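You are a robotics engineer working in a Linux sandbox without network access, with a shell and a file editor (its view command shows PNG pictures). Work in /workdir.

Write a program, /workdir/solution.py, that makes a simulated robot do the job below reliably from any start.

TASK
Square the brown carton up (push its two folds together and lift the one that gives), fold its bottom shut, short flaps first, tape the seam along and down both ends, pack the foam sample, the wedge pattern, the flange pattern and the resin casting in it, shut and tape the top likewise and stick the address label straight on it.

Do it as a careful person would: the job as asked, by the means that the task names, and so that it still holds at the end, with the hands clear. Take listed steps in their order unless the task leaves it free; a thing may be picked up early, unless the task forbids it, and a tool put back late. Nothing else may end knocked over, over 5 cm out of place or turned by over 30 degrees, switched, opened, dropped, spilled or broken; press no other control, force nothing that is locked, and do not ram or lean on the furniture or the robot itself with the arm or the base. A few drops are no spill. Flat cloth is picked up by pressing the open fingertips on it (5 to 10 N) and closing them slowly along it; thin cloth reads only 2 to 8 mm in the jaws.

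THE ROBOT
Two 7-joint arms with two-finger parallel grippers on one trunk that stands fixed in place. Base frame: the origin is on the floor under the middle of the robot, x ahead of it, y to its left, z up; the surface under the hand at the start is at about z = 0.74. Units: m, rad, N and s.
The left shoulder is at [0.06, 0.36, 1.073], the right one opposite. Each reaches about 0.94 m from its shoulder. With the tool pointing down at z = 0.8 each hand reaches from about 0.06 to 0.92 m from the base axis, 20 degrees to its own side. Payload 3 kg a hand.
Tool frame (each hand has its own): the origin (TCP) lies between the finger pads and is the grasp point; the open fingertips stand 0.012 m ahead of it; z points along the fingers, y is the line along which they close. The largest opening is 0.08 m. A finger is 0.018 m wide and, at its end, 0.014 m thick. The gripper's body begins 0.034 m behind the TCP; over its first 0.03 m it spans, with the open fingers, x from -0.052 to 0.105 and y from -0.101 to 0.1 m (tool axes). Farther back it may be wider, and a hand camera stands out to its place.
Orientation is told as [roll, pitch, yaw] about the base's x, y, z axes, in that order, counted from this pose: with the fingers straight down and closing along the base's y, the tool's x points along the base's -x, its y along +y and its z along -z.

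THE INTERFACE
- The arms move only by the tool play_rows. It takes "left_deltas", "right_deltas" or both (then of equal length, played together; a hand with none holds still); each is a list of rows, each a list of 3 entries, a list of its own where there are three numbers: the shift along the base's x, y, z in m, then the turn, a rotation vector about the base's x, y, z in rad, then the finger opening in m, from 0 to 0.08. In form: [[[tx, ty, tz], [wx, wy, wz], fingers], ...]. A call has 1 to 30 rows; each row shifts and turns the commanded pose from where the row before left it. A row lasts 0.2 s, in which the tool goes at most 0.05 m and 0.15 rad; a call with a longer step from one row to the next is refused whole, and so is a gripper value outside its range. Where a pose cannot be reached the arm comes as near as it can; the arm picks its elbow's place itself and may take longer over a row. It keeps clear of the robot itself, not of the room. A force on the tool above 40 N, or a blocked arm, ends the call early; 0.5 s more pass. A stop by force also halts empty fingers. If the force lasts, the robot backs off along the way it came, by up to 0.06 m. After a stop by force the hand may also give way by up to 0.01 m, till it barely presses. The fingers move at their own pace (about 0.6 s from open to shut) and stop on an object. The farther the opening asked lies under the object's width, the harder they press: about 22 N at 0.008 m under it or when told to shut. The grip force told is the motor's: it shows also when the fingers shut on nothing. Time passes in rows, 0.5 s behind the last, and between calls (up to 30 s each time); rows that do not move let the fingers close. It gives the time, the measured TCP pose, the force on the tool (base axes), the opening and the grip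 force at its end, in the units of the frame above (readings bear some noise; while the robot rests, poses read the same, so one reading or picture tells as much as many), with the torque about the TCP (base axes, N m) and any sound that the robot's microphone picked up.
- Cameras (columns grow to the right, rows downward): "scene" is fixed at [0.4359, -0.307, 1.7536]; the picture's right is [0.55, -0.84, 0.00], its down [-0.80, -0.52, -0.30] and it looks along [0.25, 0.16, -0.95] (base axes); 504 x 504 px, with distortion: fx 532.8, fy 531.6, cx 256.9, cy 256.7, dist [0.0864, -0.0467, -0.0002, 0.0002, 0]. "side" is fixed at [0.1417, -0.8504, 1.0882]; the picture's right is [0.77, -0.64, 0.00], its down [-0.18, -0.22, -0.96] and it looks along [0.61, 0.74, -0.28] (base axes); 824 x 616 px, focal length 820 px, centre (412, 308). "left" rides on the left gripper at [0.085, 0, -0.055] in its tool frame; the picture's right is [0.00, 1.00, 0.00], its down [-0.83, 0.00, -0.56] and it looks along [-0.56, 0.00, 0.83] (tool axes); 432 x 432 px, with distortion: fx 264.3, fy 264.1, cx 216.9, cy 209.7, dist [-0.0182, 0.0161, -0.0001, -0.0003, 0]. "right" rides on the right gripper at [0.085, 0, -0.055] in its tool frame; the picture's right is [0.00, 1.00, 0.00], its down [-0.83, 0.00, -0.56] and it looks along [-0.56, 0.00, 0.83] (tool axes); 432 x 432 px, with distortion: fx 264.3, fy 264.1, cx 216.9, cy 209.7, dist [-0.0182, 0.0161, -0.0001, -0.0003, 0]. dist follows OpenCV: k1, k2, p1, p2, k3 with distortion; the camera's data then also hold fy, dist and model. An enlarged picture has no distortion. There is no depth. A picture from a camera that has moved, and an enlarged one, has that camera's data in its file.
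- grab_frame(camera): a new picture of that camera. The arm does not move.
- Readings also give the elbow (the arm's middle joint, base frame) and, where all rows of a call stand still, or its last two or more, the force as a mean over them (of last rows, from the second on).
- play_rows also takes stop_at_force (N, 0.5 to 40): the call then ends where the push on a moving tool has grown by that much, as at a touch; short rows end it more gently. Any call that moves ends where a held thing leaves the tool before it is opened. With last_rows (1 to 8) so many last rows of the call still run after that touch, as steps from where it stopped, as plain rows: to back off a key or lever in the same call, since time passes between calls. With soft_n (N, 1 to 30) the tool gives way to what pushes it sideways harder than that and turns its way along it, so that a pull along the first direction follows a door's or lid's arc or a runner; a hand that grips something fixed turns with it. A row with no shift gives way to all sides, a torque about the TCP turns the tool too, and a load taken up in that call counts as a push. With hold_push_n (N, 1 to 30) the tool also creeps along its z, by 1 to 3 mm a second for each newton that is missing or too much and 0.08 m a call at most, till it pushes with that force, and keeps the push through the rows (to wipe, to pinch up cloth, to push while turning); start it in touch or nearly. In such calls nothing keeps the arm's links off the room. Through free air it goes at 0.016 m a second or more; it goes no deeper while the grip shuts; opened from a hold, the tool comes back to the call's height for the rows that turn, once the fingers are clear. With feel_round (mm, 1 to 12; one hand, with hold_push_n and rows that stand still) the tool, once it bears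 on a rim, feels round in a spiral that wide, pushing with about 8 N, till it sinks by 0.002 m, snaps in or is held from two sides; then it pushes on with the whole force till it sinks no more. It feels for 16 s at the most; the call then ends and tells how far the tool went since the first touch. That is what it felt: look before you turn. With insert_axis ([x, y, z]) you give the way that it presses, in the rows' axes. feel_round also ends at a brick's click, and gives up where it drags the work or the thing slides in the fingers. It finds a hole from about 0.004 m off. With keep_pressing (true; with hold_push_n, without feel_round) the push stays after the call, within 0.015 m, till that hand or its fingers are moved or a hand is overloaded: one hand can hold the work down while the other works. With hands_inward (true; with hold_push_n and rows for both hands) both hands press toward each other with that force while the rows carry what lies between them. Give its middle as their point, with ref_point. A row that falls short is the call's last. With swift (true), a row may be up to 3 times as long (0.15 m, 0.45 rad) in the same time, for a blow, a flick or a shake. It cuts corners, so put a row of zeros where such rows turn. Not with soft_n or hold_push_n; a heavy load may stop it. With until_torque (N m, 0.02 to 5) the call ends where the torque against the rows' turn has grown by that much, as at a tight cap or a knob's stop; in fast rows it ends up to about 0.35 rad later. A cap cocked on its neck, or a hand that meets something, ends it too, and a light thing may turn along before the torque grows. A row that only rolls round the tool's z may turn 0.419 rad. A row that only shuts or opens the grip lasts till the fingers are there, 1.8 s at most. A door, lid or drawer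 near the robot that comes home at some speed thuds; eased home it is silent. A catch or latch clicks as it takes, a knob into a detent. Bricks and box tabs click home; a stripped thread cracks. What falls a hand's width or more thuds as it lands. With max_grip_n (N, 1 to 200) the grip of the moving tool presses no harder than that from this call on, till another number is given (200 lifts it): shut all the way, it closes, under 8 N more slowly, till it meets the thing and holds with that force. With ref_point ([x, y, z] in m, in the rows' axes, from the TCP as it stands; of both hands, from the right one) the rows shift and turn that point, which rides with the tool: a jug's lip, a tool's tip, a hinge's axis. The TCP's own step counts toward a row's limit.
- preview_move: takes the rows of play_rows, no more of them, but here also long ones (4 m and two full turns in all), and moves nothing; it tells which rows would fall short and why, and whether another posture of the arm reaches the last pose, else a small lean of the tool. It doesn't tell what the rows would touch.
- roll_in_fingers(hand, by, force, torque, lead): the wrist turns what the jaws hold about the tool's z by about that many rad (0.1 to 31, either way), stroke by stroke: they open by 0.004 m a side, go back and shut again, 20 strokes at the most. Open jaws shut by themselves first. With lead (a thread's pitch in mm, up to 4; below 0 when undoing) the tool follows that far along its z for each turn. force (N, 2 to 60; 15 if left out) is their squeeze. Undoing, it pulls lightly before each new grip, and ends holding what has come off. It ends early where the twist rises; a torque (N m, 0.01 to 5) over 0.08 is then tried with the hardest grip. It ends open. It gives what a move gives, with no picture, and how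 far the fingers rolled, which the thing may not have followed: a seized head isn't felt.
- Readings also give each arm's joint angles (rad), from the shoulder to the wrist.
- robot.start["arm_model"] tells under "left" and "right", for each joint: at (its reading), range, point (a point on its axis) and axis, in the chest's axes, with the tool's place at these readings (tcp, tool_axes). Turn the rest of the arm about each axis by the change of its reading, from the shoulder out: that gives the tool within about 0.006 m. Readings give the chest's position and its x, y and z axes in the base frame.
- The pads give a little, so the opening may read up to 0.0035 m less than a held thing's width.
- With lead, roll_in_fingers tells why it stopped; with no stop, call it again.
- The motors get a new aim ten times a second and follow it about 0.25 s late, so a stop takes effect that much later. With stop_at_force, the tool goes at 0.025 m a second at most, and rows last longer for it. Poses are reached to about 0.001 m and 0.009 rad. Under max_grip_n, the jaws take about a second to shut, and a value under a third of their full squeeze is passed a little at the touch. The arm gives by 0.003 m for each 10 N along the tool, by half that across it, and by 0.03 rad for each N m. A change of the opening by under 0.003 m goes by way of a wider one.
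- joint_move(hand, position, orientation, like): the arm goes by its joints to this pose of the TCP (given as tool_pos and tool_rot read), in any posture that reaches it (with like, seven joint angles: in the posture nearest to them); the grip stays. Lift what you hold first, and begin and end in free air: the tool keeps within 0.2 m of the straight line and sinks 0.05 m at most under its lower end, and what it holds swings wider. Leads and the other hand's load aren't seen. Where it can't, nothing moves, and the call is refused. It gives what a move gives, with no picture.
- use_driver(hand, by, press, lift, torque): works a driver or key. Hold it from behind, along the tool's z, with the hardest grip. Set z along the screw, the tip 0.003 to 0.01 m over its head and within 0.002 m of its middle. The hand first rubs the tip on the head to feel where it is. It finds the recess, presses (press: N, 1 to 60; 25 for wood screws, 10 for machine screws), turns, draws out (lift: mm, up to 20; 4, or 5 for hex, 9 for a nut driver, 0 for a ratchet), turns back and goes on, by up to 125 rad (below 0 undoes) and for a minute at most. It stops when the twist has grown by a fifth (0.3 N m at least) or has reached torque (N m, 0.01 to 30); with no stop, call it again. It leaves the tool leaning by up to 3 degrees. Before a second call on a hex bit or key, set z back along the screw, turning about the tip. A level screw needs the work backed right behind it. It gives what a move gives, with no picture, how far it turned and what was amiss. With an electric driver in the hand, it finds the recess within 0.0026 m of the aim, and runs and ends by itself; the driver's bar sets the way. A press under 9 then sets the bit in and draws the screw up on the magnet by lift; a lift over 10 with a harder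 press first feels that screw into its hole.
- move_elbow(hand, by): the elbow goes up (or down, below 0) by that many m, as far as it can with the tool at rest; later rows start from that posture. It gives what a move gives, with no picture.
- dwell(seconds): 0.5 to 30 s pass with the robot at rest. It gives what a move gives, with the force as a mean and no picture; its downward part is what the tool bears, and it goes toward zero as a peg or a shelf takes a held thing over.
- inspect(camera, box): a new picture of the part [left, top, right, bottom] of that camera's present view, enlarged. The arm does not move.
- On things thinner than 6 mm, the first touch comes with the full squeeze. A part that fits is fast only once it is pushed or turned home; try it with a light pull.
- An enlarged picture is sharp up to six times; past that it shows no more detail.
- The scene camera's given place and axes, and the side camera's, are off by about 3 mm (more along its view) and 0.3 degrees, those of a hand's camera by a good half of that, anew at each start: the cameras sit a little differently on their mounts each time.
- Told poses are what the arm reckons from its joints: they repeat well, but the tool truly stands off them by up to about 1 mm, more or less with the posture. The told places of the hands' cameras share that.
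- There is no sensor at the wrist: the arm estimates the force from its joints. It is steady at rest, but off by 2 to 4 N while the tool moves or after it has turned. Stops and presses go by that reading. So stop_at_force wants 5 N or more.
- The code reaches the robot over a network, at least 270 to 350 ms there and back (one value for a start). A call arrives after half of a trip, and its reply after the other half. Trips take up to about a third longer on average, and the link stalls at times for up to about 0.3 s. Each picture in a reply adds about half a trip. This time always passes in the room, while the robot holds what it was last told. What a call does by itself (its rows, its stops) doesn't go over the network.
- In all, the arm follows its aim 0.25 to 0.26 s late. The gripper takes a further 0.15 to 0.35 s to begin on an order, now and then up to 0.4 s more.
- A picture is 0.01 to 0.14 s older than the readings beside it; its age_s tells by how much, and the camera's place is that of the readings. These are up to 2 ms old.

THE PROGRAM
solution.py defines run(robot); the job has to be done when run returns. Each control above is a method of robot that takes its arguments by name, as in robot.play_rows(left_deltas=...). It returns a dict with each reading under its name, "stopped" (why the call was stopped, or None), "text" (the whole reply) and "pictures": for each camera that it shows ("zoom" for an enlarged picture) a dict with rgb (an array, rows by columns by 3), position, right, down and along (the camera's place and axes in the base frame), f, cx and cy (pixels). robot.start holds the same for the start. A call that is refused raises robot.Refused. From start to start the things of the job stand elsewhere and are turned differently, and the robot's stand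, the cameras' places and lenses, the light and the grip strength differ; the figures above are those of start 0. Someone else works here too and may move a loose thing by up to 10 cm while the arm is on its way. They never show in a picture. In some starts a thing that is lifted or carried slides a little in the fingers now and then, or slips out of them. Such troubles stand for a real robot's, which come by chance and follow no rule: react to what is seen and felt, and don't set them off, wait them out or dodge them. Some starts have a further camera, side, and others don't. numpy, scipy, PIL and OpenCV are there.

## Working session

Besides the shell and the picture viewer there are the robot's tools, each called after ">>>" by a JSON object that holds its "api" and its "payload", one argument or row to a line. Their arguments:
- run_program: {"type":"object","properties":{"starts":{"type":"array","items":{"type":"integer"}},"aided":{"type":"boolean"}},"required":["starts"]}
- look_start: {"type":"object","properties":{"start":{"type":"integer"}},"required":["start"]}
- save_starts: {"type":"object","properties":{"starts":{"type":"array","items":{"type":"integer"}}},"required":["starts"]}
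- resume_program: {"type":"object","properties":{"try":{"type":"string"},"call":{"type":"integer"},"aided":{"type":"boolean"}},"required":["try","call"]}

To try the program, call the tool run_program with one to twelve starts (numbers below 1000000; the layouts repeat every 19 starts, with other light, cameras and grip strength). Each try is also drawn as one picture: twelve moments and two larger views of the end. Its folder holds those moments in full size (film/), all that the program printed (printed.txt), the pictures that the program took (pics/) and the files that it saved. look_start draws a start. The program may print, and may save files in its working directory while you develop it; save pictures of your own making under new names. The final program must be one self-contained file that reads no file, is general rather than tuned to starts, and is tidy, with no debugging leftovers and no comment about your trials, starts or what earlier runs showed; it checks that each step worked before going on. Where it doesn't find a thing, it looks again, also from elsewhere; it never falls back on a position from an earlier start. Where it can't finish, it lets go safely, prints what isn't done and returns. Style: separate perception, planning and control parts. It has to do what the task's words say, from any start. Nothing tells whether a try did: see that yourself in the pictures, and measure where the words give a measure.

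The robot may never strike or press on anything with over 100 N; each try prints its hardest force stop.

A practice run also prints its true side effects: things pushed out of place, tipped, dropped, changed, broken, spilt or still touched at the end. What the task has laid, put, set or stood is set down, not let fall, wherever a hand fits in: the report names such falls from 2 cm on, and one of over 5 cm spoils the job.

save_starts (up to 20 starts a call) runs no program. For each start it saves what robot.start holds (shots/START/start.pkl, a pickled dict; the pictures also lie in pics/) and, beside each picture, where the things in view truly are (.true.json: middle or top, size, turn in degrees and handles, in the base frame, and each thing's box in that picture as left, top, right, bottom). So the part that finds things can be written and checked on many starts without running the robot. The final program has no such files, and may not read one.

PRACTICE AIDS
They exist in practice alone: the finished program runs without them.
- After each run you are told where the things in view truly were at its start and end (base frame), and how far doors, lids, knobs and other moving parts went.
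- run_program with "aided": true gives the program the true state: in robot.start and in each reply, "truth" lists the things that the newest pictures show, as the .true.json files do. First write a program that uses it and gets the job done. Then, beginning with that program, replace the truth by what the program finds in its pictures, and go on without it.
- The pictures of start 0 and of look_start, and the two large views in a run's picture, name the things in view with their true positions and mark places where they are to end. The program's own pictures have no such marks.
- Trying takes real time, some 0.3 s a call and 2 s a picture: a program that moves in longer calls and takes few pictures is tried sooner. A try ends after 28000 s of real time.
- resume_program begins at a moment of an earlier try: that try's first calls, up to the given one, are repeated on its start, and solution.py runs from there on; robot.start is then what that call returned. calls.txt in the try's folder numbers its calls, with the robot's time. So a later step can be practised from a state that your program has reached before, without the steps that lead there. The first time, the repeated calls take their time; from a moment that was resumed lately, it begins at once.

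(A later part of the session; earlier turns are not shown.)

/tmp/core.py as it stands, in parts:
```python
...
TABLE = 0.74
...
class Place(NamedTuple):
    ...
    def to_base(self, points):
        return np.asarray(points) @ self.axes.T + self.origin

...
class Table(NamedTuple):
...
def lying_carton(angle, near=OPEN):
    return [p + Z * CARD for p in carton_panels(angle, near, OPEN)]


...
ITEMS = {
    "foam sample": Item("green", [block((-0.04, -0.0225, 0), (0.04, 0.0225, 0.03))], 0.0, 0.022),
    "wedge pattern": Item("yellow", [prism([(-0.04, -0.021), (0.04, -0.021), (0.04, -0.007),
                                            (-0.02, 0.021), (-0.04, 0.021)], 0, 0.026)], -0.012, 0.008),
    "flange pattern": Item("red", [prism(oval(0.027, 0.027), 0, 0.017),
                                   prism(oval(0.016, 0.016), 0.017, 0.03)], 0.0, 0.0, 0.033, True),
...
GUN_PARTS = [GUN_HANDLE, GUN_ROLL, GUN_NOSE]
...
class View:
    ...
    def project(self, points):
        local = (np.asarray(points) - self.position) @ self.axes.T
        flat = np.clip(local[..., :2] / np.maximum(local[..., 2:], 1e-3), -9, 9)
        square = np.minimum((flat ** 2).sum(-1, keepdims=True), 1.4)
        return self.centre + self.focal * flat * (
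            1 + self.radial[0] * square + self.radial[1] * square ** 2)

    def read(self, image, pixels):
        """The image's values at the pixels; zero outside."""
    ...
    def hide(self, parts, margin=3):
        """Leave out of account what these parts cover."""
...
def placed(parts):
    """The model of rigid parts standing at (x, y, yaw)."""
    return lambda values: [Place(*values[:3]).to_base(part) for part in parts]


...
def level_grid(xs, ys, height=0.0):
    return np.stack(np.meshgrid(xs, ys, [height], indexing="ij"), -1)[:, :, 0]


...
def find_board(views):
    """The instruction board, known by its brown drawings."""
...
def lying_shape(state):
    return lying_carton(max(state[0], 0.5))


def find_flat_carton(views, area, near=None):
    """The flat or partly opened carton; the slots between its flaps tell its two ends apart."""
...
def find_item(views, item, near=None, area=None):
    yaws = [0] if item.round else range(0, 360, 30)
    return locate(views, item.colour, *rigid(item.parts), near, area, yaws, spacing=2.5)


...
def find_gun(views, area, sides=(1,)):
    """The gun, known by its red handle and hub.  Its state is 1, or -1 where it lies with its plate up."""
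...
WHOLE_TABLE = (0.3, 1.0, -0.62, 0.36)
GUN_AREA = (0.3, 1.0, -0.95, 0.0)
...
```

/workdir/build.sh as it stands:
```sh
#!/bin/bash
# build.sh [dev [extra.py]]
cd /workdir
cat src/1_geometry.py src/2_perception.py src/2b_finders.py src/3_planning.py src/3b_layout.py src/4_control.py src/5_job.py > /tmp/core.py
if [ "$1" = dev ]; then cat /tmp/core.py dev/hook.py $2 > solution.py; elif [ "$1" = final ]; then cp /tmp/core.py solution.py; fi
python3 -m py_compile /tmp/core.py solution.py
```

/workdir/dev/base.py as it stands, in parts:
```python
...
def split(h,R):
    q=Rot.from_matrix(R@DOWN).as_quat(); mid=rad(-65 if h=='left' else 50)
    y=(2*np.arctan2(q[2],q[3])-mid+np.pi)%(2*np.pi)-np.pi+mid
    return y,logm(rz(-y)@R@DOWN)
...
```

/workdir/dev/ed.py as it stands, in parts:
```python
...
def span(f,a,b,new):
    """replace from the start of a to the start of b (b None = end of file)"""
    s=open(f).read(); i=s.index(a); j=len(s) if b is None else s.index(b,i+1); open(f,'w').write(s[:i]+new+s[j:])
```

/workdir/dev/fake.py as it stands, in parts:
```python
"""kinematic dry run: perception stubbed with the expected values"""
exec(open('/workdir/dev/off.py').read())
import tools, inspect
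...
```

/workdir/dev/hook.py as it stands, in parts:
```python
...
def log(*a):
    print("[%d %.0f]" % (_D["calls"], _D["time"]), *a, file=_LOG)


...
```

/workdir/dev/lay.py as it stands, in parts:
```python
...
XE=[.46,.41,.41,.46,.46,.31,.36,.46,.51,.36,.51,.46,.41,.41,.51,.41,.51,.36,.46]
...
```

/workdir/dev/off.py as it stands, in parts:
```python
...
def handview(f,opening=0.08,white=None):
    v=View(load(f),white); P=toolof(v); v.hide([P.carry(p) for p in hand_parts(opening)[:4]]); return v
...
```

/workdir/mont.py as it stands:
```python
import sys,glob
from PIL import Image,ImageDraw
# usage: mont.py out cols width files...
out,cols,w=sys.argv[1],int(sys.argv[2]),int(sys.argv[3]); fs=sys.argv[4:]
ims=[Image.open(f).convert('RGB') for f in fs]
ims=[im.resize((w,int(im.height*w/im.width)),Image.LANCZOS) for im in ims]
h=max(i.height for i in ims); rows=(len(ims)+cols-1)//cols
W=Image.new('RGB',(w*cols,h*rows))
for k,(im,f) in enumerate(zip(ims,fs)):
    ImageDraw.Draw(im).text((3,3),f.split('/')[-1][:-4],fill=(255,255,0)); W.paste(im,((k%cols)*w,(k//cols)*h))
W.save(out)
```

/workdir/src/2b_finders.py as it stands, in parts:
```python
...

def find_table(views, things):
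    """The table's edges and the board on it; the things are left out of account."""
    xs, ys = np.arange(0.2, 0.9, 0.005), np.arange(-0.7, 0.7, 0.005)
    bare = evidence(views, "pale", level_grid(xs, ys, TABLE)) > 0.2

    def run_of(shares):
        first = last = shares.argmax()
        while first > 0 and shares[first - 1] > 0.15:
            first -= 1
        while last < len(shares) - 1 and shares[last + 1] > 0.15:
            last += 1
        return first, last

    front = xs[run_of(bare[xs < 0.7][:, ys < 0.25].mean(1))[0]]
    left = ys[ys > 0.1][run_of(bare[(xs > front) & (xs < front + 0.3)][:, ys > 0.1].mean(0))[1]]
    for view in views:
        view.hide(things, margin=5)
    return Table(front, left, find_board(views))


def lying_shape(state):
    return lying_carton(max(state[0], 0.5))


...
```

View /workdir/runs/047_start17/film.png

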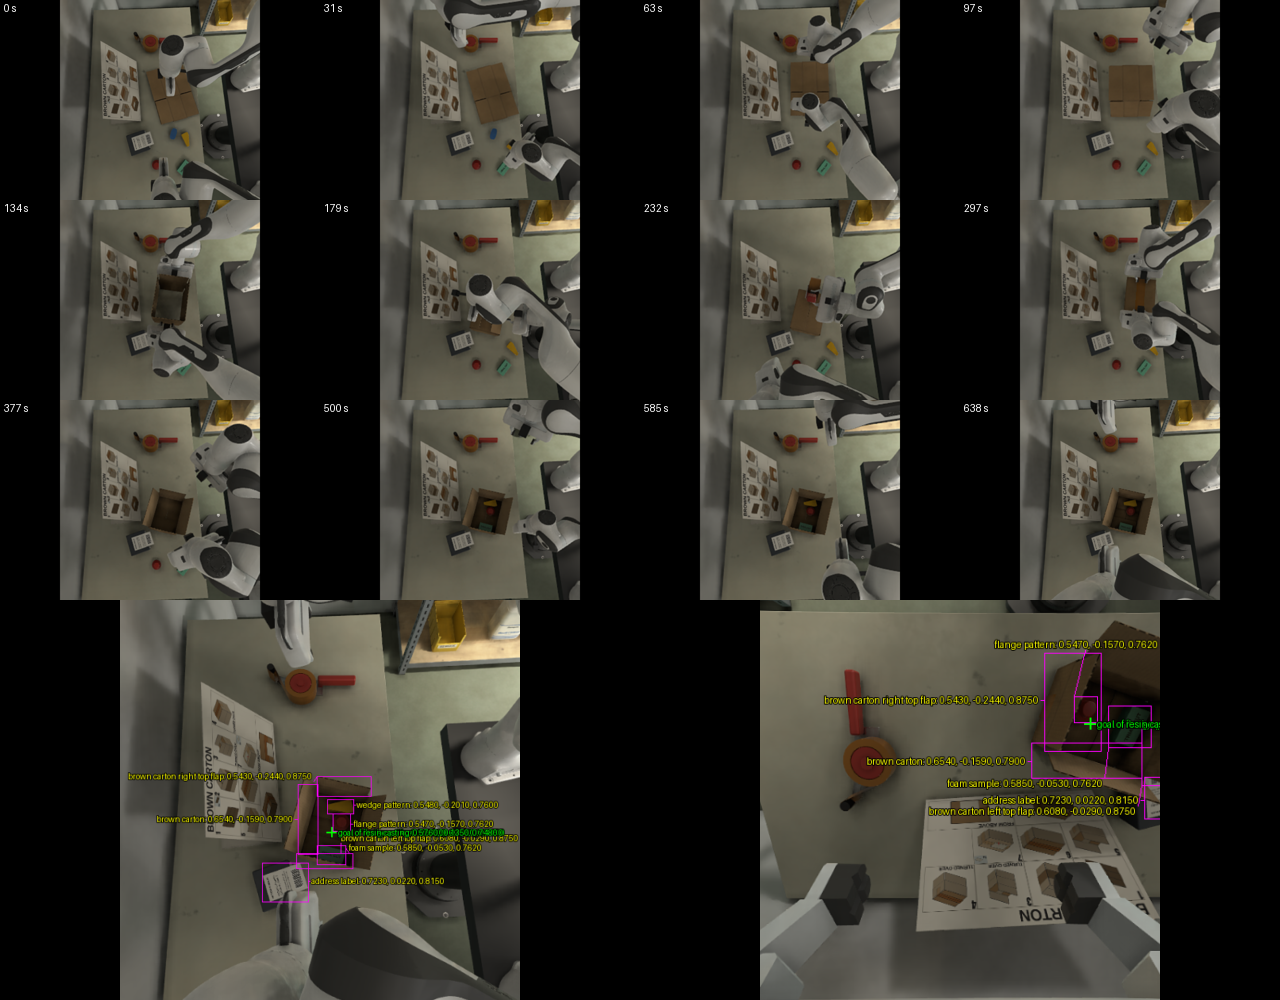

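```bash
cd /workdir; grep -h FIND_TABLE runs/04[3-7]*/log.txt | awk '{print $4}' | tr '\n' ' '; echo; for d in runs/04[3-7]*; do echo -n "$(basename $d):$(grep -m1 FIND_TABLE $d/log.txt | awk '{print $4}') "; done; echo; ls runs/047_start17/pics | head -20; python3 mont.py v/m.png 4 380 $(ls runs/047_start17/pics/*.png | grep -v /000_ | head -4); sed -n 1,110p src/2_perception.py
```

```text
465,345,925 415,450,875 410,350,855 465,350,930 310,295,700 515,395,975 410,450,875 410,350,855 410,345,815 465,350,930 310,295,700 510,350 415,300 410,345 410,295 460,395 310,295 360,295 360,345 510,350 415,300 410,345 460,395 310,295 365,295 415,300 510,345 210,490 460,450 410,295 310,295 360,295 360,345 
043_start0:465,345,925 043_start1:415,450,875 043_start12:410,350,855 043_start3:465,350,930 043_start5:310,295,700 043_start8:515,395,975 044_start1:410,450,875 044_start12:410,350,855 044_start15:410,345,815 044_start3:465,350,930 044_start5:310,295,700 045_start10:510,350 045_start13:415,300 045_start15:410,345 045_start2:410,295 045_start4:460,395 045_start5:310,295 045_start6:360,295 045_start9:360,345 046_start10:510,350 046_start13:415,300 046_start15:410,345 046_start2: 046_start4:460,395 046_start5:310,295 046_start6:365,295 046_start9: 047_start13:415,300 047_start14:510,345 047_start17:210,490 047_start18:460,450 047_start2:410,295 047_start5:310,295 047_start6:360,295 047_start9:360,345 
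000_left.json
000_left.png
000_right.json
000_right.png
000_scene.json
000_scene.png
000_side.json
000_side.png
002_left.json
002_left.png
003_right.json
003_right.png
006_left.json
006_left.png
007_right.json
007_right.png
010_left.json
010_left.png
019_left.json
019_left.png


# ======================================================================
# Perception: colours, outlines and model fitting
# ======================================================================

# Hue, its tolerance and the least strength, against the table as white.
COLOURS = {"card": (34, 14, 0.18), "tape": (37, 12, 0.57), "gun": (17, 32, 0.52),
           "red": (0, 17, 0.30), "yellow": (54, 11, 0.36), "green": (172, 22, 0.17),
           "blue": (-146, 22, 0.30)}
NEAR = 0.3                       # in pictures from nearer than this, more pixels of error are allowed


def ramp(value, width):
    return np.clip(0.5 + value / width, 0, 1).astype(np.float32)


class View:
    """One picture with its camera."""

    def __init__(self, picture, white=None):
        self.position = np.array(picture["position"], float)
        self.axes = np.array([picture[key] for key in ("right", "down", "along")], float)
        self.focal = vec(picture["f"], picture.get("fy", picture["f"]))
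        self.centre = vec(picture["cx"], picture["cy"]) - 0.5
        self.radial = picture.get("dist", (0, 0))[:2]
        self.rgb = cv2.GaussianBlur(np.asarray(picture["rgb"], np.float32), (0, 0), 0.6)
        self.clear = np.ones(self.rgb.shape[:2], np.float32)
        self.white = self.table_colour() if white is None else white
        self.maps = {}

    def project(self, points):
        local = (np.asarray(points) - self.position) @ self.axes.T
        flat = np.clip(local[..., :2] / np.maximum(local[..., 2:], 1e-3), -9, 9)
        square = np.minimum((flat ** 2).sum(-1, keepdims=True), 1.4)
        return self.centre + self.focal * flat * (
            1 + self.radial[0] * square + self.radial[1] * square ** 2)

    def read(self, image, pixels):
        """The image's values at the pixels; zero outside."""
        pixels = np.asarray(pixels, np.float32)
        flat = pixels.reshape(-1, 2)
        padded = np.zeros((len(flat) // 1024 * 1024 + 1024, 2), np.float32)
        padded[:len(flat)] = flat
        values = cv2.remap(image, padded.reshape(-1, 1024, 2), None, cv2.INTER_LINEAR)
        values = values.reshape(len(padded), -1)[:len(flat)]
        return values.reshape(pixels.shape[:-1] + image.shape[2:])

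    def hide(self, parts, margin=3):
        """Leave out of account what these parts cover."""
        for part in parts:
            if ((part - self.position) @ self.axes[2]).min() < 0.01:
                continue
            hull = cv2.convexHull(np.round(self.project(part)).astype(np.int32))
            cv2.fillConvexPoly(self.clear, hull, 0)
            cv2.polylines(self.clear, [hull], True, 0, 2 * margin)

    def table_colour(self):
        """The colour of the bright, least tinted ground in front of the robot."""
        ground = np.mgrid[0.3:0.9:0.01, -0.7:0.3:0.01, TABLE:TABLE + 0.5].reshape(3, -1).T
        colours = self.read(self.rgb, self.project(ground))
        colours = colours[colours.min(1) > 15]
        if len(colours) < 100:
            colours = self.rgb.reshape(-1, 3) + 1
        colours = colours[colours.sum(1) >= np.percentile(colours.sum(1), 40)]
        warmth = np.log(colours[:, 0] / colours[:, 2])
        return np.median(colours[warmth < np.percentile(warmth, 15) + 0.2], axis=0)

    def map(self, name):
        """Each pixel's hue, strength of colour or light."""
        if not self.maps:
            level = self.rgb / self.white
            red, green, blue = np.moveaxis(np.log(level + 0.04), -1, 0)
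            a, b = red - (green + blue) / 2, (green - blue) * 0.866
            self.maps = {"hue": np.degrees(np.arctan2(b, a)).astype(np.float32),
                         "strength": np.hypot(a, b).astype(np.float32),
                         "light": level.mean(-1).astype(np.float32)}
        return self.maps[name]

    def likeness(self, colour):
        """For each pixel, from 0 to 1, how much it looks like the named colour."""
        if colour not in self.maps:
            hue, strength, light = (self.map(name) for name in ("hue", "strength", "light"))
            if colour == "pale":
                self.maps[colour] = ramp(light - 0.58, 0.2) * ramp(0.22 - strength, 0.1)
            elif colour == "dark":
                self.maps[colour] = ramp(0.55 - light, 0.2) * ramp(0.45 - strength, 0.1)
            else:
                middle, tolerance, least = COLOURS[colour]
                self.maps[colour] = (ramp(tolerance - np.abs(wrap(hue - middle)), tolerance / 2)
                                     * ramp(strength - least, least) * ramp(light - 0.07, 0.06))
        return self.maps[colour]

    def find_edges(self, colour, pixels, normals, reach):
        """How far along each normal the colour ends, and whether it does."""
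        steps = np.arange(-reach - 3, reach + 3.01, 0.5)
        lines = pixels[:, None] + normals[:, None] * steps[:, None]
        profile = self.read(self.likeness(colour), lines) * 1.0
        usable = self.read(self.clear, lines) > 0.99
        total = np.cumsum(profile, axis=1)
        middle = np.arange(6, len(steps) - 6)
        fall = (total[:, middle - 1] - total[:, middle - 6]
                - total[:, middle + 5] + total[:, middle]) / 5
        fall *= usable[:, middle - 5] & usable[:, middle + 5]
        best = (fall * (1 - 0.35 * np.abs(steps[middle]) / reach)).argmax(1)
        rows = np.arange(len(pixels))
        window = self.read(self.rgb, lines[rows[:, None], middle[best, None] + np.arange(-5, 6)])
        change = np.einsum("nkc,nc->nk", np.diff(window, axis=1), window[:, -1] - window[:, 0])
        weight = np.maximum(change, 0) ** 2 + 1e-6
        fine = weight @ (np.arange(-4.5, 5) / 2) / weight.sum(1)
```

View /workdir/v/m.png

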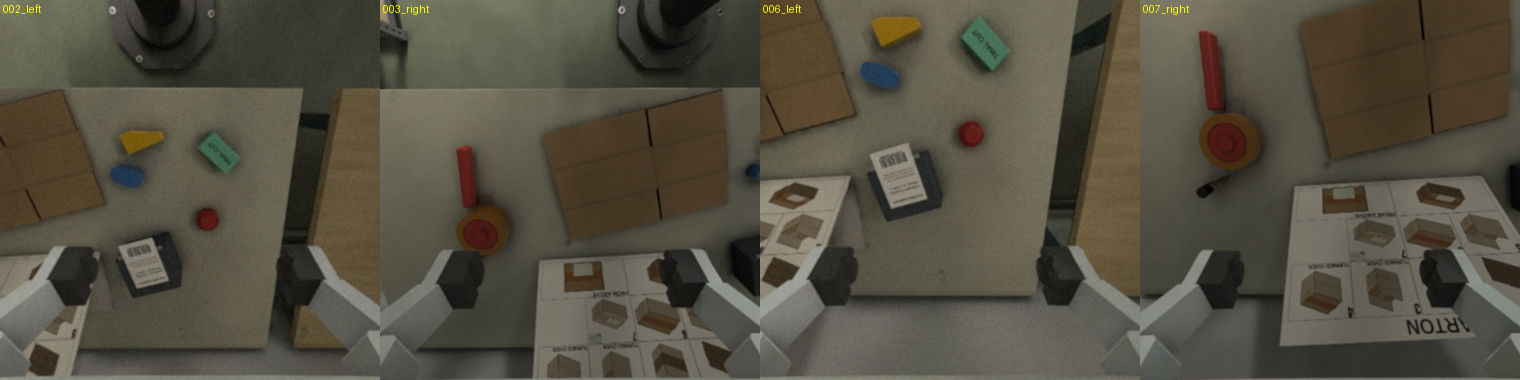

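```bash
cd /workdir; ./build.sh; sed -n 110,233p src/2_perception.py; cat dev/lay.py | head -20
```

```text
        fine = weight @ (np.arange(-4.5, 5) / 2) / weight.sum(1)
        return steps[middle[best]] + fine, fall[rows, best] > 0.35


def outline(view, parts, spacing=5.0):
    """Points on the visible outline of convex parts: two corners, a share and a normal each."""
    pixels = view.project(np.vstack(parts))
    starts = np.cumsum([0] + [len(part) for part in parts])
    hulls, found = [], []
    for start, stop in zip(starts, starts[1:]):
        ring = start + cv2.convexHull(pixels[start:stop].astype(np.float32),
                                      returnPoints=False).ravel()
        edges = pixels[np.roll(ring, -1)] - pixels[ring]
        lengths = np.linalg.norm(edges, axis=1) + 1e-9
        normals = np.column_stack([edges[:, 1], -edges[:, 0]]) / lengths[:, None]
        hulls.append((normals, (normals * pixels[ring]).sum(1)))
        marks = np.arange(spacing / 2, min(lengths.sum(), 4000), spacing)
        ends = np.cumsum(lengths)
        edge = np.searchsorted(ends, marks)
        found.append((ring[edge], np.roll(ring, -1)[edge],
                      1 - (ends[edge] - marks) / lengths[edge], normals[edge]))
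    first, second, share, normals = (np.concatenate(column) for column in zip(*found))
    spots = pixels[first] + share[:, None] * (pixels[second] - pixels[first])
    keep = ((view.read(view.clear, spots + 3 * normals) > 0.99)
            & (view.read(view.clear, spots - 3 * normals) > 0.99))
    for planes, offsets in hulls:
        for gap in (0.7, 3.0):
            keep &= ((spots + gap * normals) @ planes.T - offsets).max(1) > 0
    return first[keep], second[keep], share[keep, None], normals[keep]


class Fit(NamedTuple):
    values: np.ndarray
    score: float                 # share of the visible outline that was matched
    count: int                   # number of visible outline points


def fit(views, colour, model, guess, spread, reaches=(14, 9, 6, 4, 3, 3), spacing=5.0):
    """Move a model, a function from values to convex parts, onto the colour's outline."""
    guess, spread = np.array(guess, float), np.array(spread, float)
    values, score, count = guess, 0.0, 0
    for reach in reaches:
        parts = model(values)
        clouds = np.array([np.vstack(parts)] + [np.vstack(model(values + step))
                                                for step in np.diag(spread * 0.01)])
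        slopes, errors, count = [], [], 0
        for view in views:
            zoom = np.clip(NEAR / np.linalg.norm(clouds[0].mean(0) - view.position), 1, 2.5)
            first, second, share, normals = outline(view, parts, spacing * zoom)
            if not len(first):
                continue
            pixels = view.project(clouds)
            spots = pixels[:, first] + share * (pixels[:, second] - pixels[:, first])
            offsets, seen = view.find_edges(colour, spots[0], normals, round(reach * zoom))
            slopes.append((((spots[1:] - spots[0]) * normals).sum(-1).T / 0.01)[seen] / zoom)
            errors.append(offsets[seen] / zoom)
            count += len(first)
        if sum(map(len, errors)) < 6:
            return Fit(values, 0.0, count)
        slopes, errors = np.vstack(slopes), np.concatenate(errors)
        step = np.zeros(len(values))
        for width in (reach, reach / 2, reach / 3, reach / 4):
            weighted = slopes.T / (1 + ((errors - slopes @ step) / width) ** 2)
            step = np.linalg.solve(weighted @ slopes + 4 * np.eye(len(step)),
                                   weighted @ errors - 4 * (values - guess) / spread)
        values = values + step * spread
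        score = np.sum(np.abs(errors - slopes @ step) < max(1.6, spacing / 2)) / count
    return Fit(values, score, count)


def placed(parts):
    """The model of rigid parts standing at (x, y, yaw)."""
    return lambda values: [Place(*values[:3]).to_base(part) for part in parts]


def evidence(views, colour, points):
    """From -1 to 1, whether the views show the colour at the points; 0 where unseen."""
    total, weight = 0.0, 0.0
    for view in views:
        pixels = view.project(points)
        clear = view.read(view.clear, pixels)
        total = total + clear * (2 * view.read(view.likeness(colour), pixels) - 1)
        weight = weight + clear
    return total / np.maximum(weight, 1)


def inner_points(parts, count):
    """Points spread through the parts, out to their corners."""
    rng = np.random.default_rng(0)
    sizes = vec(*[np.prod(np.sort(np.ptp(part, axis=0))[1:]) for part in parts])
    return np.vstack([rng.dirichlet(np.full(len(part), 1.6 / len(part)), share) @ part
                      for part, share in zip(parts, np.ceil(count * sizes / sizes.sum()).astype(int))])


def search(views, marks, area, yaws, step, keep=3):
    """The most likely places in the area (x0, x1, y0, y1) for points of given colours."""
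    grid = np.mgrid[area[0]:area[1]:step, area[2]:area[3]:step, TABLE:TABLE + 0.5].reshape(3, -1).T
    total = sum(len(points) for _, points in marks)
    found = []
    for yaw in yaws:
        turned = [(colour, points @ spin(Z, yaw).T) for colour, points in marks]
        colour, points = turned[0]
        sample = points[::max(1, len(points) // 8)]
        spots = grid[evidence(views, colour, grid[:, None] + sample).mean(1) > -0.2]
        if len(spots):
            scores = sum(evidence(views, colour, spots[:, None] + points).sum(1)
                         for colour, points in turned) / total
            found += [(scores[i], Place(*spots[i, :2], yaw)) for i in np.argsort(-scores)[:40]]
    best = []
    for score, place in sorted(found, reverse=True):
        if len(best) < keep and score > 0.1 and not any(place.near(other, 0.04, 40) for other in best):
            best.append(place)
    return best


def around(place, reach):
    return place.x - reach, place.x + reach, place.y - reach, place.y + reach


def best_fit(views, colour, model, guesses, spread, least, **options):
    """The best of the fits from several guesses, or None where none is good."""
    fits = [fit(views, colour, model, guess, spread, **options) for guess in guesses]
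    fits = [f for f in fits if f.score >= least and f.count >= 12]
    return max(fits, key=lambda f: f.score, default=None)
import json,glob,numpy as np
XE=[.46,.41,.41,.46,.46,.31,.36,.46,.51,.36,.51,.46,.41,.41,.51,.41,.51,.36,.46]
def truth(i):
    T={}
    for f in glob.glob(f'/workdir/shots/{i}/pics/*.true.json'):
        d=json.load(open(f)); d=d if isinstance(d,list) else d.get('things',d)
        for t in d: T[t['name']]=t
    return T
if __name__=='__main__':
    for i in range(19):
        T=truth(i); s=f'{i:2} xe{XE[i]:.2f}'
        for n in('brown carton','label feeder','red tape gun','foam sample','wedge pattern','flange pattern','resin casting'):
            t=T.get(n)
            if t is None: s+=f' {n[:2]} -'; continue
            c=t['handles'][0] if 'gun' in n else t['centre']; s+=f" {n[:2]} {c[0]*100:.0f},{c[1]*100:.0f}"+(f",{t['yaw']:.0f}" if n[:2] in('br','la') or 'gun' in n else '')
        print(s)
    print(truth(3)['label feeder'],truth(3)['wedge pattern'],truth(3)['resin casting'],truth(3)['flange pattern'])
```

```bash
cd /workdir; cat > /tmp/t1.py <<'E'
exec(open('/workdir/dev/off.py').read())
import matplotlib; matplotlib.use('Agg'); import matplotlib.pyplot as plt
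def steps(views, grid):
    """For each row of the grid, how sharply the colour changes across it along most of its length."""
    out=[]
    for view in views:
        px=view.project(grid); col=np.log(view.read(view.rgb,px)+8); ok=view.read(view.clear,px)>0.99
        d=col[3:]-col[:-3]; ok=ok[3:]&ok[:-3]
        s=np.linalg.norm(cv2.blur(d*ok[...,None],(5,1)),axis=-1); s[~ok]=np.nan
        out.append(s)
    s=np.hstack(out)
    n=np.sum(~np.isnan(s),1)
    s[n<20]=0
    return np.nanmedian(s,1)
runs=[d for d in sorted(glob.glob('/workdir/runs/04[3-7]*')) if 'FIND_TABLE' in open(d+'/log.txt').read()]
seen=set(); R=[]
for d in runs:
    n=int(d.split('start')[1])
    if n in seen: continue
    seen.add(n); R.append((n,d))
fig,ax=plt.subplots(len(R),2,figsize=(12,len(R)*0.8))
for k,(n,d) in enumerate(sorted(R)):
    fs=sorted(f for f in glob.glob(d+'/pics/*.png') if '/000_' not in f)[:4]
    V=[handview(f) for f in fs]
    xs=np.arange(0.2,0.7,0.0025); ys=np.arange(-0.7,0.28,0.005)
    p=steps(V,level_grid(xs,ys,TABLE)); ax[k,0].plot(xs[:-3]+0.004,p); ax[k,0].axvline(XE[n%19],c='r',lw=.5); ax[k,0].set_ylabel(n); ax[k,0].set_ylim(0,.6)
    ys=np.arange(0.1,0.7,0.0025); xs=np.arange(XE[n%19]+0.02,XE[n%19]+0.4,0.005)
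    p=steps(V,level_grid(xs,ys,TABLE).transpose(1,0,2)); ax[k,1].plot(ys[:-3]+0.004,p); ax[k,1].set_ylim(0,.6)
plt.tight_layout(pad=0.1); plt.savefig('/workdir/v/m.png',dpi=85)
E
python3 /tmp/t1.py 2>&1 | tail -3
```

```text
    import matplotlib; matplotlib.use('Agg'); import matplotlib.pyplot as plt
    ^^^^^^^^^^^^^^^^^
ModuleNotFoundError: No module named 'matplotlib'
```

```bash
cd /workdir; cat > /tmp/t1.py <<'E'
exec(open('/workdir/dev/off.py').read())
def steps(views, grid):
    out=[]
    for view in views:
        px=view.project(grid); col=np.log(view.read(view.rgb,px)+8); ok=view.read(view.clear,px)>0.99
        d=col[3:]-col[:-3]; ok=ok[3:]&ok[:-3]
        s=np.linalg.norm(cv2.blur(d*ok[...,None],(5,1)),axis=-1); s[~ok]=np.nan
        out.append(s)
    s=np.hstack(out)
    n=np.sum(~np.isnan(s),1)
    s[n<20]=0
    return np.nanmedian(s,1)
runs=[d for d in sorted(glob.glob('/workdir/runs/04[3-7]*')) if 'FIND_TABLE' in open(d+'/log.txt').read()]
seen=set(); R=[]
for d in runs:
    n=int(d.split('start')[1])
    if n in seen: continue
    seen.add(n); R.append((n,d))
def pk(xs,p):
    i=[k for k in range(1,len(p)-1) if p[k]>=p[max(k-3,0):k+4].max()]
    i=sorted(i,key=lambda k:-p[k])[:4]
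    return ' '.join('%.0f:%.2f'%(xs[k]*1000+4,p[k]) for k in i)+' med %.3f'%np.median(p)
for k,(n,d) in enumerate(sorted(R)):
    fs=sorted(f for f in glob.glob(d+'/pics/*.png') if '/000_' not in f)[:4]
    V=[handview(f) for f in fs]
    xs=np.arange(0.2,0.7,0.0025); ys=np.arange(-0.7,0.28,0.005)
    s=pk(xs,steps(V,level_grid(xs,ys,TABLE)))
    ys=np.arange(0.1,0.7,0.0025); xs=np.arange(XE[n%19]+0.02,XE[n%19]+0.4,0.005)
    print(n,XE[n%19],s,' | ',pk(ys,steps(V,level_grid(xs,ys,TABLE).transpose(1,0,2))))
E
python3 /tmp/t1.py 2>&1 | tail -20
```

```text
0 0.46 462:1.37 407:0.35 239:0.16 614:0.03 med 0.022  |  349:2.37 429:1.35 414:1.06 597:0.08 med 0.007
1 0.41 412:1.81 387:0.38 247:0.29 272:0.05 med 0.024  |  452:2.39 512:2.22 532:1.30 144:0.04 med 0.009
2 0.41 409:1.74 389:0.31 247:0.22 689:0.03 med 0.024  |  299:2.40 569:1.63 377:1.28 364:0.72 med 0.008
3 0.46 462:1.27 409:0.35 242:0.25 524:0.16 med 0.026  |  352:2.27 432:1.29 417:1.04 112:0.11 med 0.009
4 0.46 459:1.41 407:0.37 242:0.13 517:0.09 med 0.021  |  399:1.98 462:1.57 479:1.22 422:0.05 med 0.008
5 0.31 312:1.17 262:0.23 622:0.08 444:0.05 med 0.021  |  299:2.41 379:1.34 564:0.86 367:0.69 med 0.009
6 0.36 362:1.04 252:0.31 529:0.04 472:0.04 med 0.023  |  297:2.48 564:1.71 374:1.38 577:0.96 med 0.009
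8 0.51 514:1.22 432:0.19 229:0.09 407:0.05 med 0.025  |  399:2.26 462:1.86 479:1.24 132:0.08 med 0.010
9 0.36 359:0.94 252:0.21 672:0.05 687:0.05 med 0.020  |  347:2.15 427:1.24 412:0.86 139:0.03 med 0.009
10 0.51 509:1.27 429:0.27 232:0.12 404:0.06 med 0.023  |  352:2.49 432:1.34 419:1.24 602:0.09 med 0.007
12 0.41 409:1.65 387:0.33 247:0.18 214:0.03 med 0.020  |  352:2.08 429:1.10 414:0.95 147:0.07 med 0.007
13 0.41 412:1.62 384:0.31 249:0.18 614:0.03 med 0.023  |  302:2.21 572:1.44 382:1.17 584:0.72 med 0.012
14 0.51 509:1.12 429:0.17 574:0.15 229:0.06 med 0.022  |  352:1.98 429:1.12 417:0.91 597:0.09 med 0.007
15 0.41 412:1.75 387:0.36 249:0.23 302:0.03 med 0.024  |  347:2.33 424:1.35 412:1.09 107:0.05 med 0.011
17 0.36 357:0.67 217:0.05 234:0.05 677:0.05 med 0.028  |  349:1.54 412:0.81 429:0.59 147:0.07 med 0.018
18 0.46 459:1.30 407:0.35 242:0.14 594:0.09 med 0.024  |  452:2.36 512:2.30 532:1.28 482:0.05 med 0.014
```

```bash
cd /workdir; cat dev/ed.py; cat > /tmp/e.py <<'E'
exec(open('/workdir/dev/ed.py').read())
span(F,'def find_table(views, things):','def lying_shape(state):','''def straight_edge(views, lines):
    """Where, among parallel lines of points, the colour first changes along most of their length."""
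    steps = []
    for view in views:
        pixels = view.project(lines)
        colours, clear = np.log(view.read(view.rgb, pixels) + 8), view.read(view.clear, pixels) > 0.99
        step = np.linalg.norm(colours[3:] - colours[:-3], axis=-1)
        steps.append(np.ma.array(step, mask=~(clear[3:] & clear[:-3])))
    steps = np.ma.hstack(steps)
    sharpness = np.ma.median(steps, axis=1).filled(0) * (steps.count(1) > 20)
    return lines[np.argmax(sharpness > 0.5 * sharpness.max()) + 2, 0]


def find_table(views, things):
    """The table's edges and the board on it; the things are left out of account."""
    for view in views:
        view.hide(things, margin=5)
    lo, hi = np.vstack(things).min(0), np.vstack(things).max(0)
    lines = level_grid(np.arange(lo[0] + 0.03, 0.2, -0.0025), np.arange(-0.7, hi[1], 0.005), TABLE)
    front = straight_edge(views, lines)[0]
    lines = level_grid(front + np.arange(0.02, 0.4, 0.005), np.arange(hi[1] - 0.03, 0.7, 0.0025), TABLE)
    return Table(front, straight_edge(views, lines.swapaxes(0, 1))[1], find_board(views))


''')
E
python3 /tmp/e.py; ./build.sh; cat > /tmp/t1.py <<'E'
exec(open('/workdir/dev/off.py').read())
runs=[d for d in sorted(glob.glob('/workdir/runs/04[3-7]*')) if 'FIND_TABLE' in open(d+'/log.txt').read()]
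R={int(d.split('start')[1]):d for d in runs}
for n,d in sorted(R.items()):
    fs=sorted(f for f in glob.glob(d+'/pics/*.png') if '/000_' not in f)[:4]
    V=[handview(f) for f in fs]
    c=find_flat_carton(V,(0.3,1,-.62,.1)); g=find_gun(V,GUN_AREA); it={k:find_item(V,i,area=WHOLE_TABLE) for k,i in ITEMS.items()}
    th=placed(lying_carton(2))(c.place)+placed(GUN_PARTS)(g.place)+[f.place.to_base(p) for k,f in it.items() for p in ITEMS[k].parts]
    t=find_table(V,th); print(n,XE[n],'%.3f %.3f'%t[:2],np.vstack(th).min(0)[0].round(3),np.vstack(th).max(0)[1].round(3),np.round(t.board,3))
E
python3 /tmp/t1.py
```

```text
G='/workdir/src/1_geometry.py'; V='/workdir/src/2_perception.py'; F='/workdir/src/2b_finders.py'; P='/workdir/src/3_planning.py'; L='/workdir/src/3b_layout.py'; C='/workdir/src/4_control.py'; J='/workdir/src/5_job.py'; H='/workdir/dev/hook.py'
def sub(f,a,b,n=1):
    s=open(f).read(); assert s.count(a)>=1,(f,a); open(f,'w').write(s.replace(a,b) if n==0 else s.replace(a,b,n))
def span(f,a,b,new):
    """replace from the start of a to the start of b (b None = end of file)"""
    s=open(f).read(); i=s.index(a); j=len(s) if b is None else s.index(b,i+1); open(f,'w').write(s[:i]+new+s[j:])
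0 0.46 0.461 0.349 0.494 0.214 [ 0.94  -0.213  2.786]
1 0.41 0.412 0.451 0.412 0.316 [ 0.895 -0.22   0.824]
2 0.41 0.410 0.298 0.422 0.173 [ 0.889 -0.324 -1.977]
3 0.46 0.463 0.349 0.468 0.159 [ 0.951 -0.317 -0.043]
4 0.46 0.461 0.398 0.494 0.256 [ 0.948 -0.3    3.096]
5 0.31 0.312 0.296 0.355 0.156 [  0.755  -0.377 -12.397]
6 0.36 0.364 0.295 0.381 0.208 [ 0.803 -0.455  1.533]
8 0.51 0.515 0.399 0.555 0.319 [ 0.992 -0.314  0.216]
9 0.36 0.363 0.347 0.378 0.207 [ 0.845 -0.321  0.492]
10 0.51 0.512 0.350 0.527 0.272 [ 0.972 -0.276 -5.284]
12 0.41 0.410 0.350 0.41 0.217 [ 0.886 -0.282 -4.709]
13 0.41 0.412 0.299 0.442 0.146 [ 0.923 -0.264  1.511]
14 0.51 0.512 0.348 0.529 0.198 [ 1.002 -0.318 -0.263]
15 0.41 0.412 0.344 0.435 0.117 [ 0.845 -0.43   9.239]
17 0.36 0.359 0.347 0.361 0.225 [ 0.754 -0.313  4.075]
18 0.46 0.460 0.450 0.467 0.33 [ 0.943 -0.218  1.216]
```

```bash
cd /workdir; sed -n '/STEP 1 /,/TROUBLE/p' runs/047_start14/log.txt | cut -c1-170 | head -50; grep -n "square_up" runs/047_start18/log.txt | cut -c1-260 | sed -n 1,22p
```

```text
[6 6] STEP 1 make room for the carton
[6 6] PLAN_DRAG 610,-240,-92.0 cpu0.1
[6 6] PLAN_PARKING 780,200,270.0 cpu0.7
[7 21]   make_room/park/pick 25  l700,37,833 F-1,4,4 w69 q0.1,0.8,0.4,1.6,-0.7,0.6,-2.3
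[8 21] FIND_ITEM foam 700,37,0.5 d0.0,0.5,0.5 0.98 cpu0.0
[9 25]   make_room/park/pick 11  l700,37,768 F-1,4,4 w44 q0.2,0.9,0.4,1.6,-0.7,0.6,-2.2
[10 27]   make_room/park/pick 5  l699,37,879 F-1,3,3 w44 q0.1,0.7,0.5,1.6,-0.6,0.7,-2.3
[11 34]   make_room/park/put_down 30  l772,181,879 F-1,-1,0 w44 q0.3,0.8,-0.1,1.3,0.3,1.1,1.1
[12 37]   make_room/park/put_down 9  l781,200,794 F0,-3,-1 w44 q0.3,0.9,-0.2,1.4,0.4,0.8,1.5
[13 39]   make_room/park/put_down/feel 1  l782,200,768 F-0,0,-1 w44 q0.3,1.0,-0.1,1.3,0.5,0.8,1.5
[14 42]   make_room/park/put_down 8  l781,200,879 F-1,0,0 w69 q0.3,0.8,-0.2,1.4,0.4,1.0,1.5
[14 42] PLAN_PARKING 580,100,0.0 cpu0.5
[15 47]   make_room/park/pick/plan/travel 15  l463,400,1138 F0,3,3 w69 q0.2,-0.3,-0.3,2.2,-0.1,1.5,-0.0
[16 52]   make_room/park/pick 15  r814,-69,834 F-0,1,1 w57 q0.1,1.0,0.3,1.2,0.1,0.6,-0.9
[17 52] FIND_ITEM flange 816,-68,-1.4 d0.6,1.5,57.6 1.0 cpu0.0
[18 56]   make_room/park/pick 11  r816,-69,769 F-2,0,1 w52 q0.1,1.2,0.3,1.2,0.1,0.5,-0.9
[19 59]   make_room/park/pick 6  r815,-68,879 F1,1,0 w57 q0.1,0.9,0.3,1.3,0.1,0.6,-0.8
[19 59] PLAN_PARKING 580,100,0.0 cpu0.5
[20 62]   make_room/park/pick/plan/travel 2  l463,400,1138 F-1,3,1 w69 q0.2,-0.3,-0.3,2.2,-0.1,1.5,-0.0
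[21 64]   make_room/park/pick 6  r816,-69,834 F1,0,2 w57 q0.1,1.2,0.4,1.0,0.0,0.9,-1.3
[22 64] FIND_ITEM flange 815,-69,-4.0 d0.3,0.9,55.0 1.0 cpu0.0
[23 69]   make_room/park/pick 11  r815,-69,769 F-0,0,2 w52 q0.1,1.3,0.4,0.9,0.0,0.8,-1.3
[24 72]   make_room/park/pick 6  r815,-69,879 F0,0,0 w57 q0.0,1.1,0.4,1.1,0.0,0.9,-1.3
[24 72] PLAN_PARKING 580,100,0.0 cpu0.5
[25 74]   make_room/park/pick/plan/travel 2  l464,400,1138 F-0,3,2 w69 q0.2,-0.3,-0.3,2.2,-0.1,1.5,-0.0
[26 76]   make_room/park/pick 3  r816,-69,834 F0,1,0 w57 q0.1,1.1,0.4,1.0,0.0,0.9,-1.3
[27 76] FIND_ITEM flange 815,-69,-7.0 d0.0,1.0,52.0 1.0 cpu0.0
[28 80]   make_room/park/pick 11  r815,-69,769 F-1,2,0 w52 q0.1,1.3,0.4,1.0,0.0,0.8,-1.3
[29 83]   make_room/park/pick 6  r815,-69,879 F-1,0,-1 w57 q0.1,1.0,0.4,1.1,0.0,0.9,-1.2
[29 83] PLAN_PARKING 580,100,0.0 cpu0.5
[30 86]   make_room/park/pick/plan/travel 2  l464,400,1138 F-1,3,2 w69 q0.2,-0.3,-0.3,2.2,-0.1,1.5,-0.0
[31 87]   make_room/park/pick 3  r815,-68,834 F-1,1,2 w57 q0.1,1.1,0.4,1.0,0.0,0.9,-1.2
[32 87] FIND_ITEM flange 815,-69,-10.1 d0.1,1.1,48.9 1.0 cpu0.0
[33 91]   make_room/park/pick 11  r815,-69,769 F-2,0,1 w52 q0.1,1.2,0.4,1.0,0.0,0.8,-1.2
[34 94]   make_room/park/pick 6  r815,-70,878 F-2,2,0 w57 q0.1,1.0,0.4,1.1,0.0,0.9,-1.2
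[34 94] TROUBLE can't get hold of the flange pattern
24:[14 39]   square_up/see_lying_carton/see_carton/travel 11  l592,-31,1072 F0,1,-1 w80 q0.4,0.3,0.2,1.7,-0.1,1.0,-0.2 r612,-334,1071 F1,-4,5 w80 q0.1,-0.0,-0.1,2.1,0.1,1.0,-1.0
25:[16 39] SEE square_up/see_lying_carton 722,-175,-86.6 stage 0 [3.] score 0.85 d-0.7,0.4,0.4 h0 a2 None cpu0.2
27:[17 43]   square_up 6  l709,-97,888 F0,-0,-0 w0 q0.4,1.0,0.3,1.0,-0.2,1.1,-0.8 r744,-411,894 F3,-4,8 w0 q-0.1,0.6,-0.0,1.6,0.1,0.9,-1.9
28:[20 52]   square_up 30  l565,-132,829 F0,1,-2 w0 q0.5,0.8,0.3,1.6,-0.2,0.7,-0.8 r530,-446,832 F2,-6,7 w0 q-0.2,0.3,-0.0,2.5,0.2,0.5,-1.9
29:[21 53]   square_up 1  l565,-132,859 F-0,-1,-0 w0 q0.5,0.7,0.4,1.6,-0.2,0.8,-0.8 r531,-446,863 F2,-4,7 w0 q-0.2,0.2,-0.0,2.5,0.2,0.5,-1.8
30:[22 56]   square_up/see_lying_carton/see_carton/travel 9  l468,-42,1071 F0,-1,-0 w80 q0.4,0.0,0.4,2.1,0.0,1.0,-0.3 r419,-342,1069 F1,-3,4 w80 q-0.2,-0.6,0.2,2.7,0.2,1.0,-0.9
31:[24 56] SEE square_up/see_lying_carton 563,-210,-98.5 stage 0 [2.] score 0.86 d-0.4,0.0,-0.5 h0 a2 None cpu0.1
32:[25 60]   square_up 7  l581,-81,884 F-1,0,-0 w50 q0.4,0.6,0.4,1.7,-0.2,0.8,-0.9 r522,-481,896 F0,0,-1 w18 q-0.4,0.1,0.1,2.4,0.4,0.7,-0.5
33:[28 68]   square_up 30  l581,-88,755 F1,1,-3 w50 q0.1,1.0,0.6,1.8,-0.1,0.4,-1.2 r534,-403,890 F2,-3,-0 w18 q-0.2,0.1,0.1,2.5,0.4,0.6,-0.4
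34:[29 76]   square_up 30  l601,47,896 F0,0,-0 w50 q-0.3,0.6,0.8,2.0,0.0,0.6,-1.4 r547,-316,914 F2,2,0 w18 q-0.1,0.1,0.2,2.4,0.4,0.6,-0.2
35:[30 79]   square_up 10  l601,47,896 F0,-1,-1 w50 q-0.3,0.6,0.8,2.0,0.0,0.6,-1.4 r532,-413,932 F0,1,-1 w18 q-0.2,0.0,0.1,2.5,0.4,0.7,-0.3
36:[31 82]   square_up/see_lying_carton/see_carton/travel 9  l468,-42,1072 F-1,1,-1 w80 q-0.2,0.0,0.9,2.1,-0.0,1.0,-0.3 r423,-344,1071 F3,-2,5 w79 q-0.1,-0.6,0.1,2.7,0.2,1.0,-0.9
37:[32 84] JM square_up/see_lying_carton/see_carton/travel/reposture left 468,-42,1071 [ 0.4  0.   0.3  2.1  0.   1.  -0.3] None
38:[35 87]   square_up/see_lying_carton/see_carton/travel 3  l467,-42,1122 F-2,0,-1 w80 q0.4,-0.0,0.3,2.0,0.0,1.1,-0.3 r422,-342,1122 F1,-2,4 w79 q-0.1,-0.7,0.1,2.6,0.1,1.2,-0.8
39:[37 87] SEE square_up/see_lying_carton 580,-105,-98.8 stage 0 [25.] score 0.98 d1.0,3.5,0.2 h0 a26 None cpu0.3
40:[38 91]   square_up 8  l600,24,883 F-1,1,-2 w50 q0.3,0.5,0.3,1.9,-0.1,0.7,-1.1 r541,-364,957 F0,0,-1 w18 q-0.2,-0.0,0.2,2.4,0.4,0.8,-0.2
41:[41 99]   square_up 30  l610,84,798 F-1,1,-0 w50 q-0.2,0.7,0.6,2.0,0.1,0.4,-1.5 r564,-208,916 F2,2,-1 w18 q-0.0,0.1,0.3,2.4,0.4,0.6,0.1
42:[42 106]   square_up 30  l620,150,896 F1,-0,-1 w50 q-0.4,0.5,0.7,2.1,0.2,0.7,-1.6 r549,-299,927 F1,1,-2 w18 q-0.1,0.1,0.2,2.4,0.4,0.6,-0.1
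43:[43 107]   square_up 1  l620,150,896 F0,0,-1 w50 q-0.4,0.5,0.7,2.1,0.2,0.7,-1.6 r548,-308,933 F2,0,-1 w18 q-0.1,0.0,0.2,2.4,0.4,0.7,-0.1
44:[44 110]   square_up/see_lying_carton/see_carton/travel 9  l485,62,1072 F-0,-0,-0 w80 q-0.4,-0.2,0.9,2.2,0.3,1.0,-0.7 r439,-238,1070 F1,-4,4 w80 q0.0,-0.5,0.3,2.6,0.2,1.0,-0.6
45:[45 112] JM square_up/see_lying_carton/see_carton/travel/reposture left 486,63,1071 [ 0.5 -0.1  0.1  2.2  0.1  0.9 -0.5] None
46:[47 112] SEE square_up/see_lying_carton 591,-20,-98.4 stage 0 [26.] score 0.99 d-0.2,3.3,0.6 h0 a27 None cpu0.1
```

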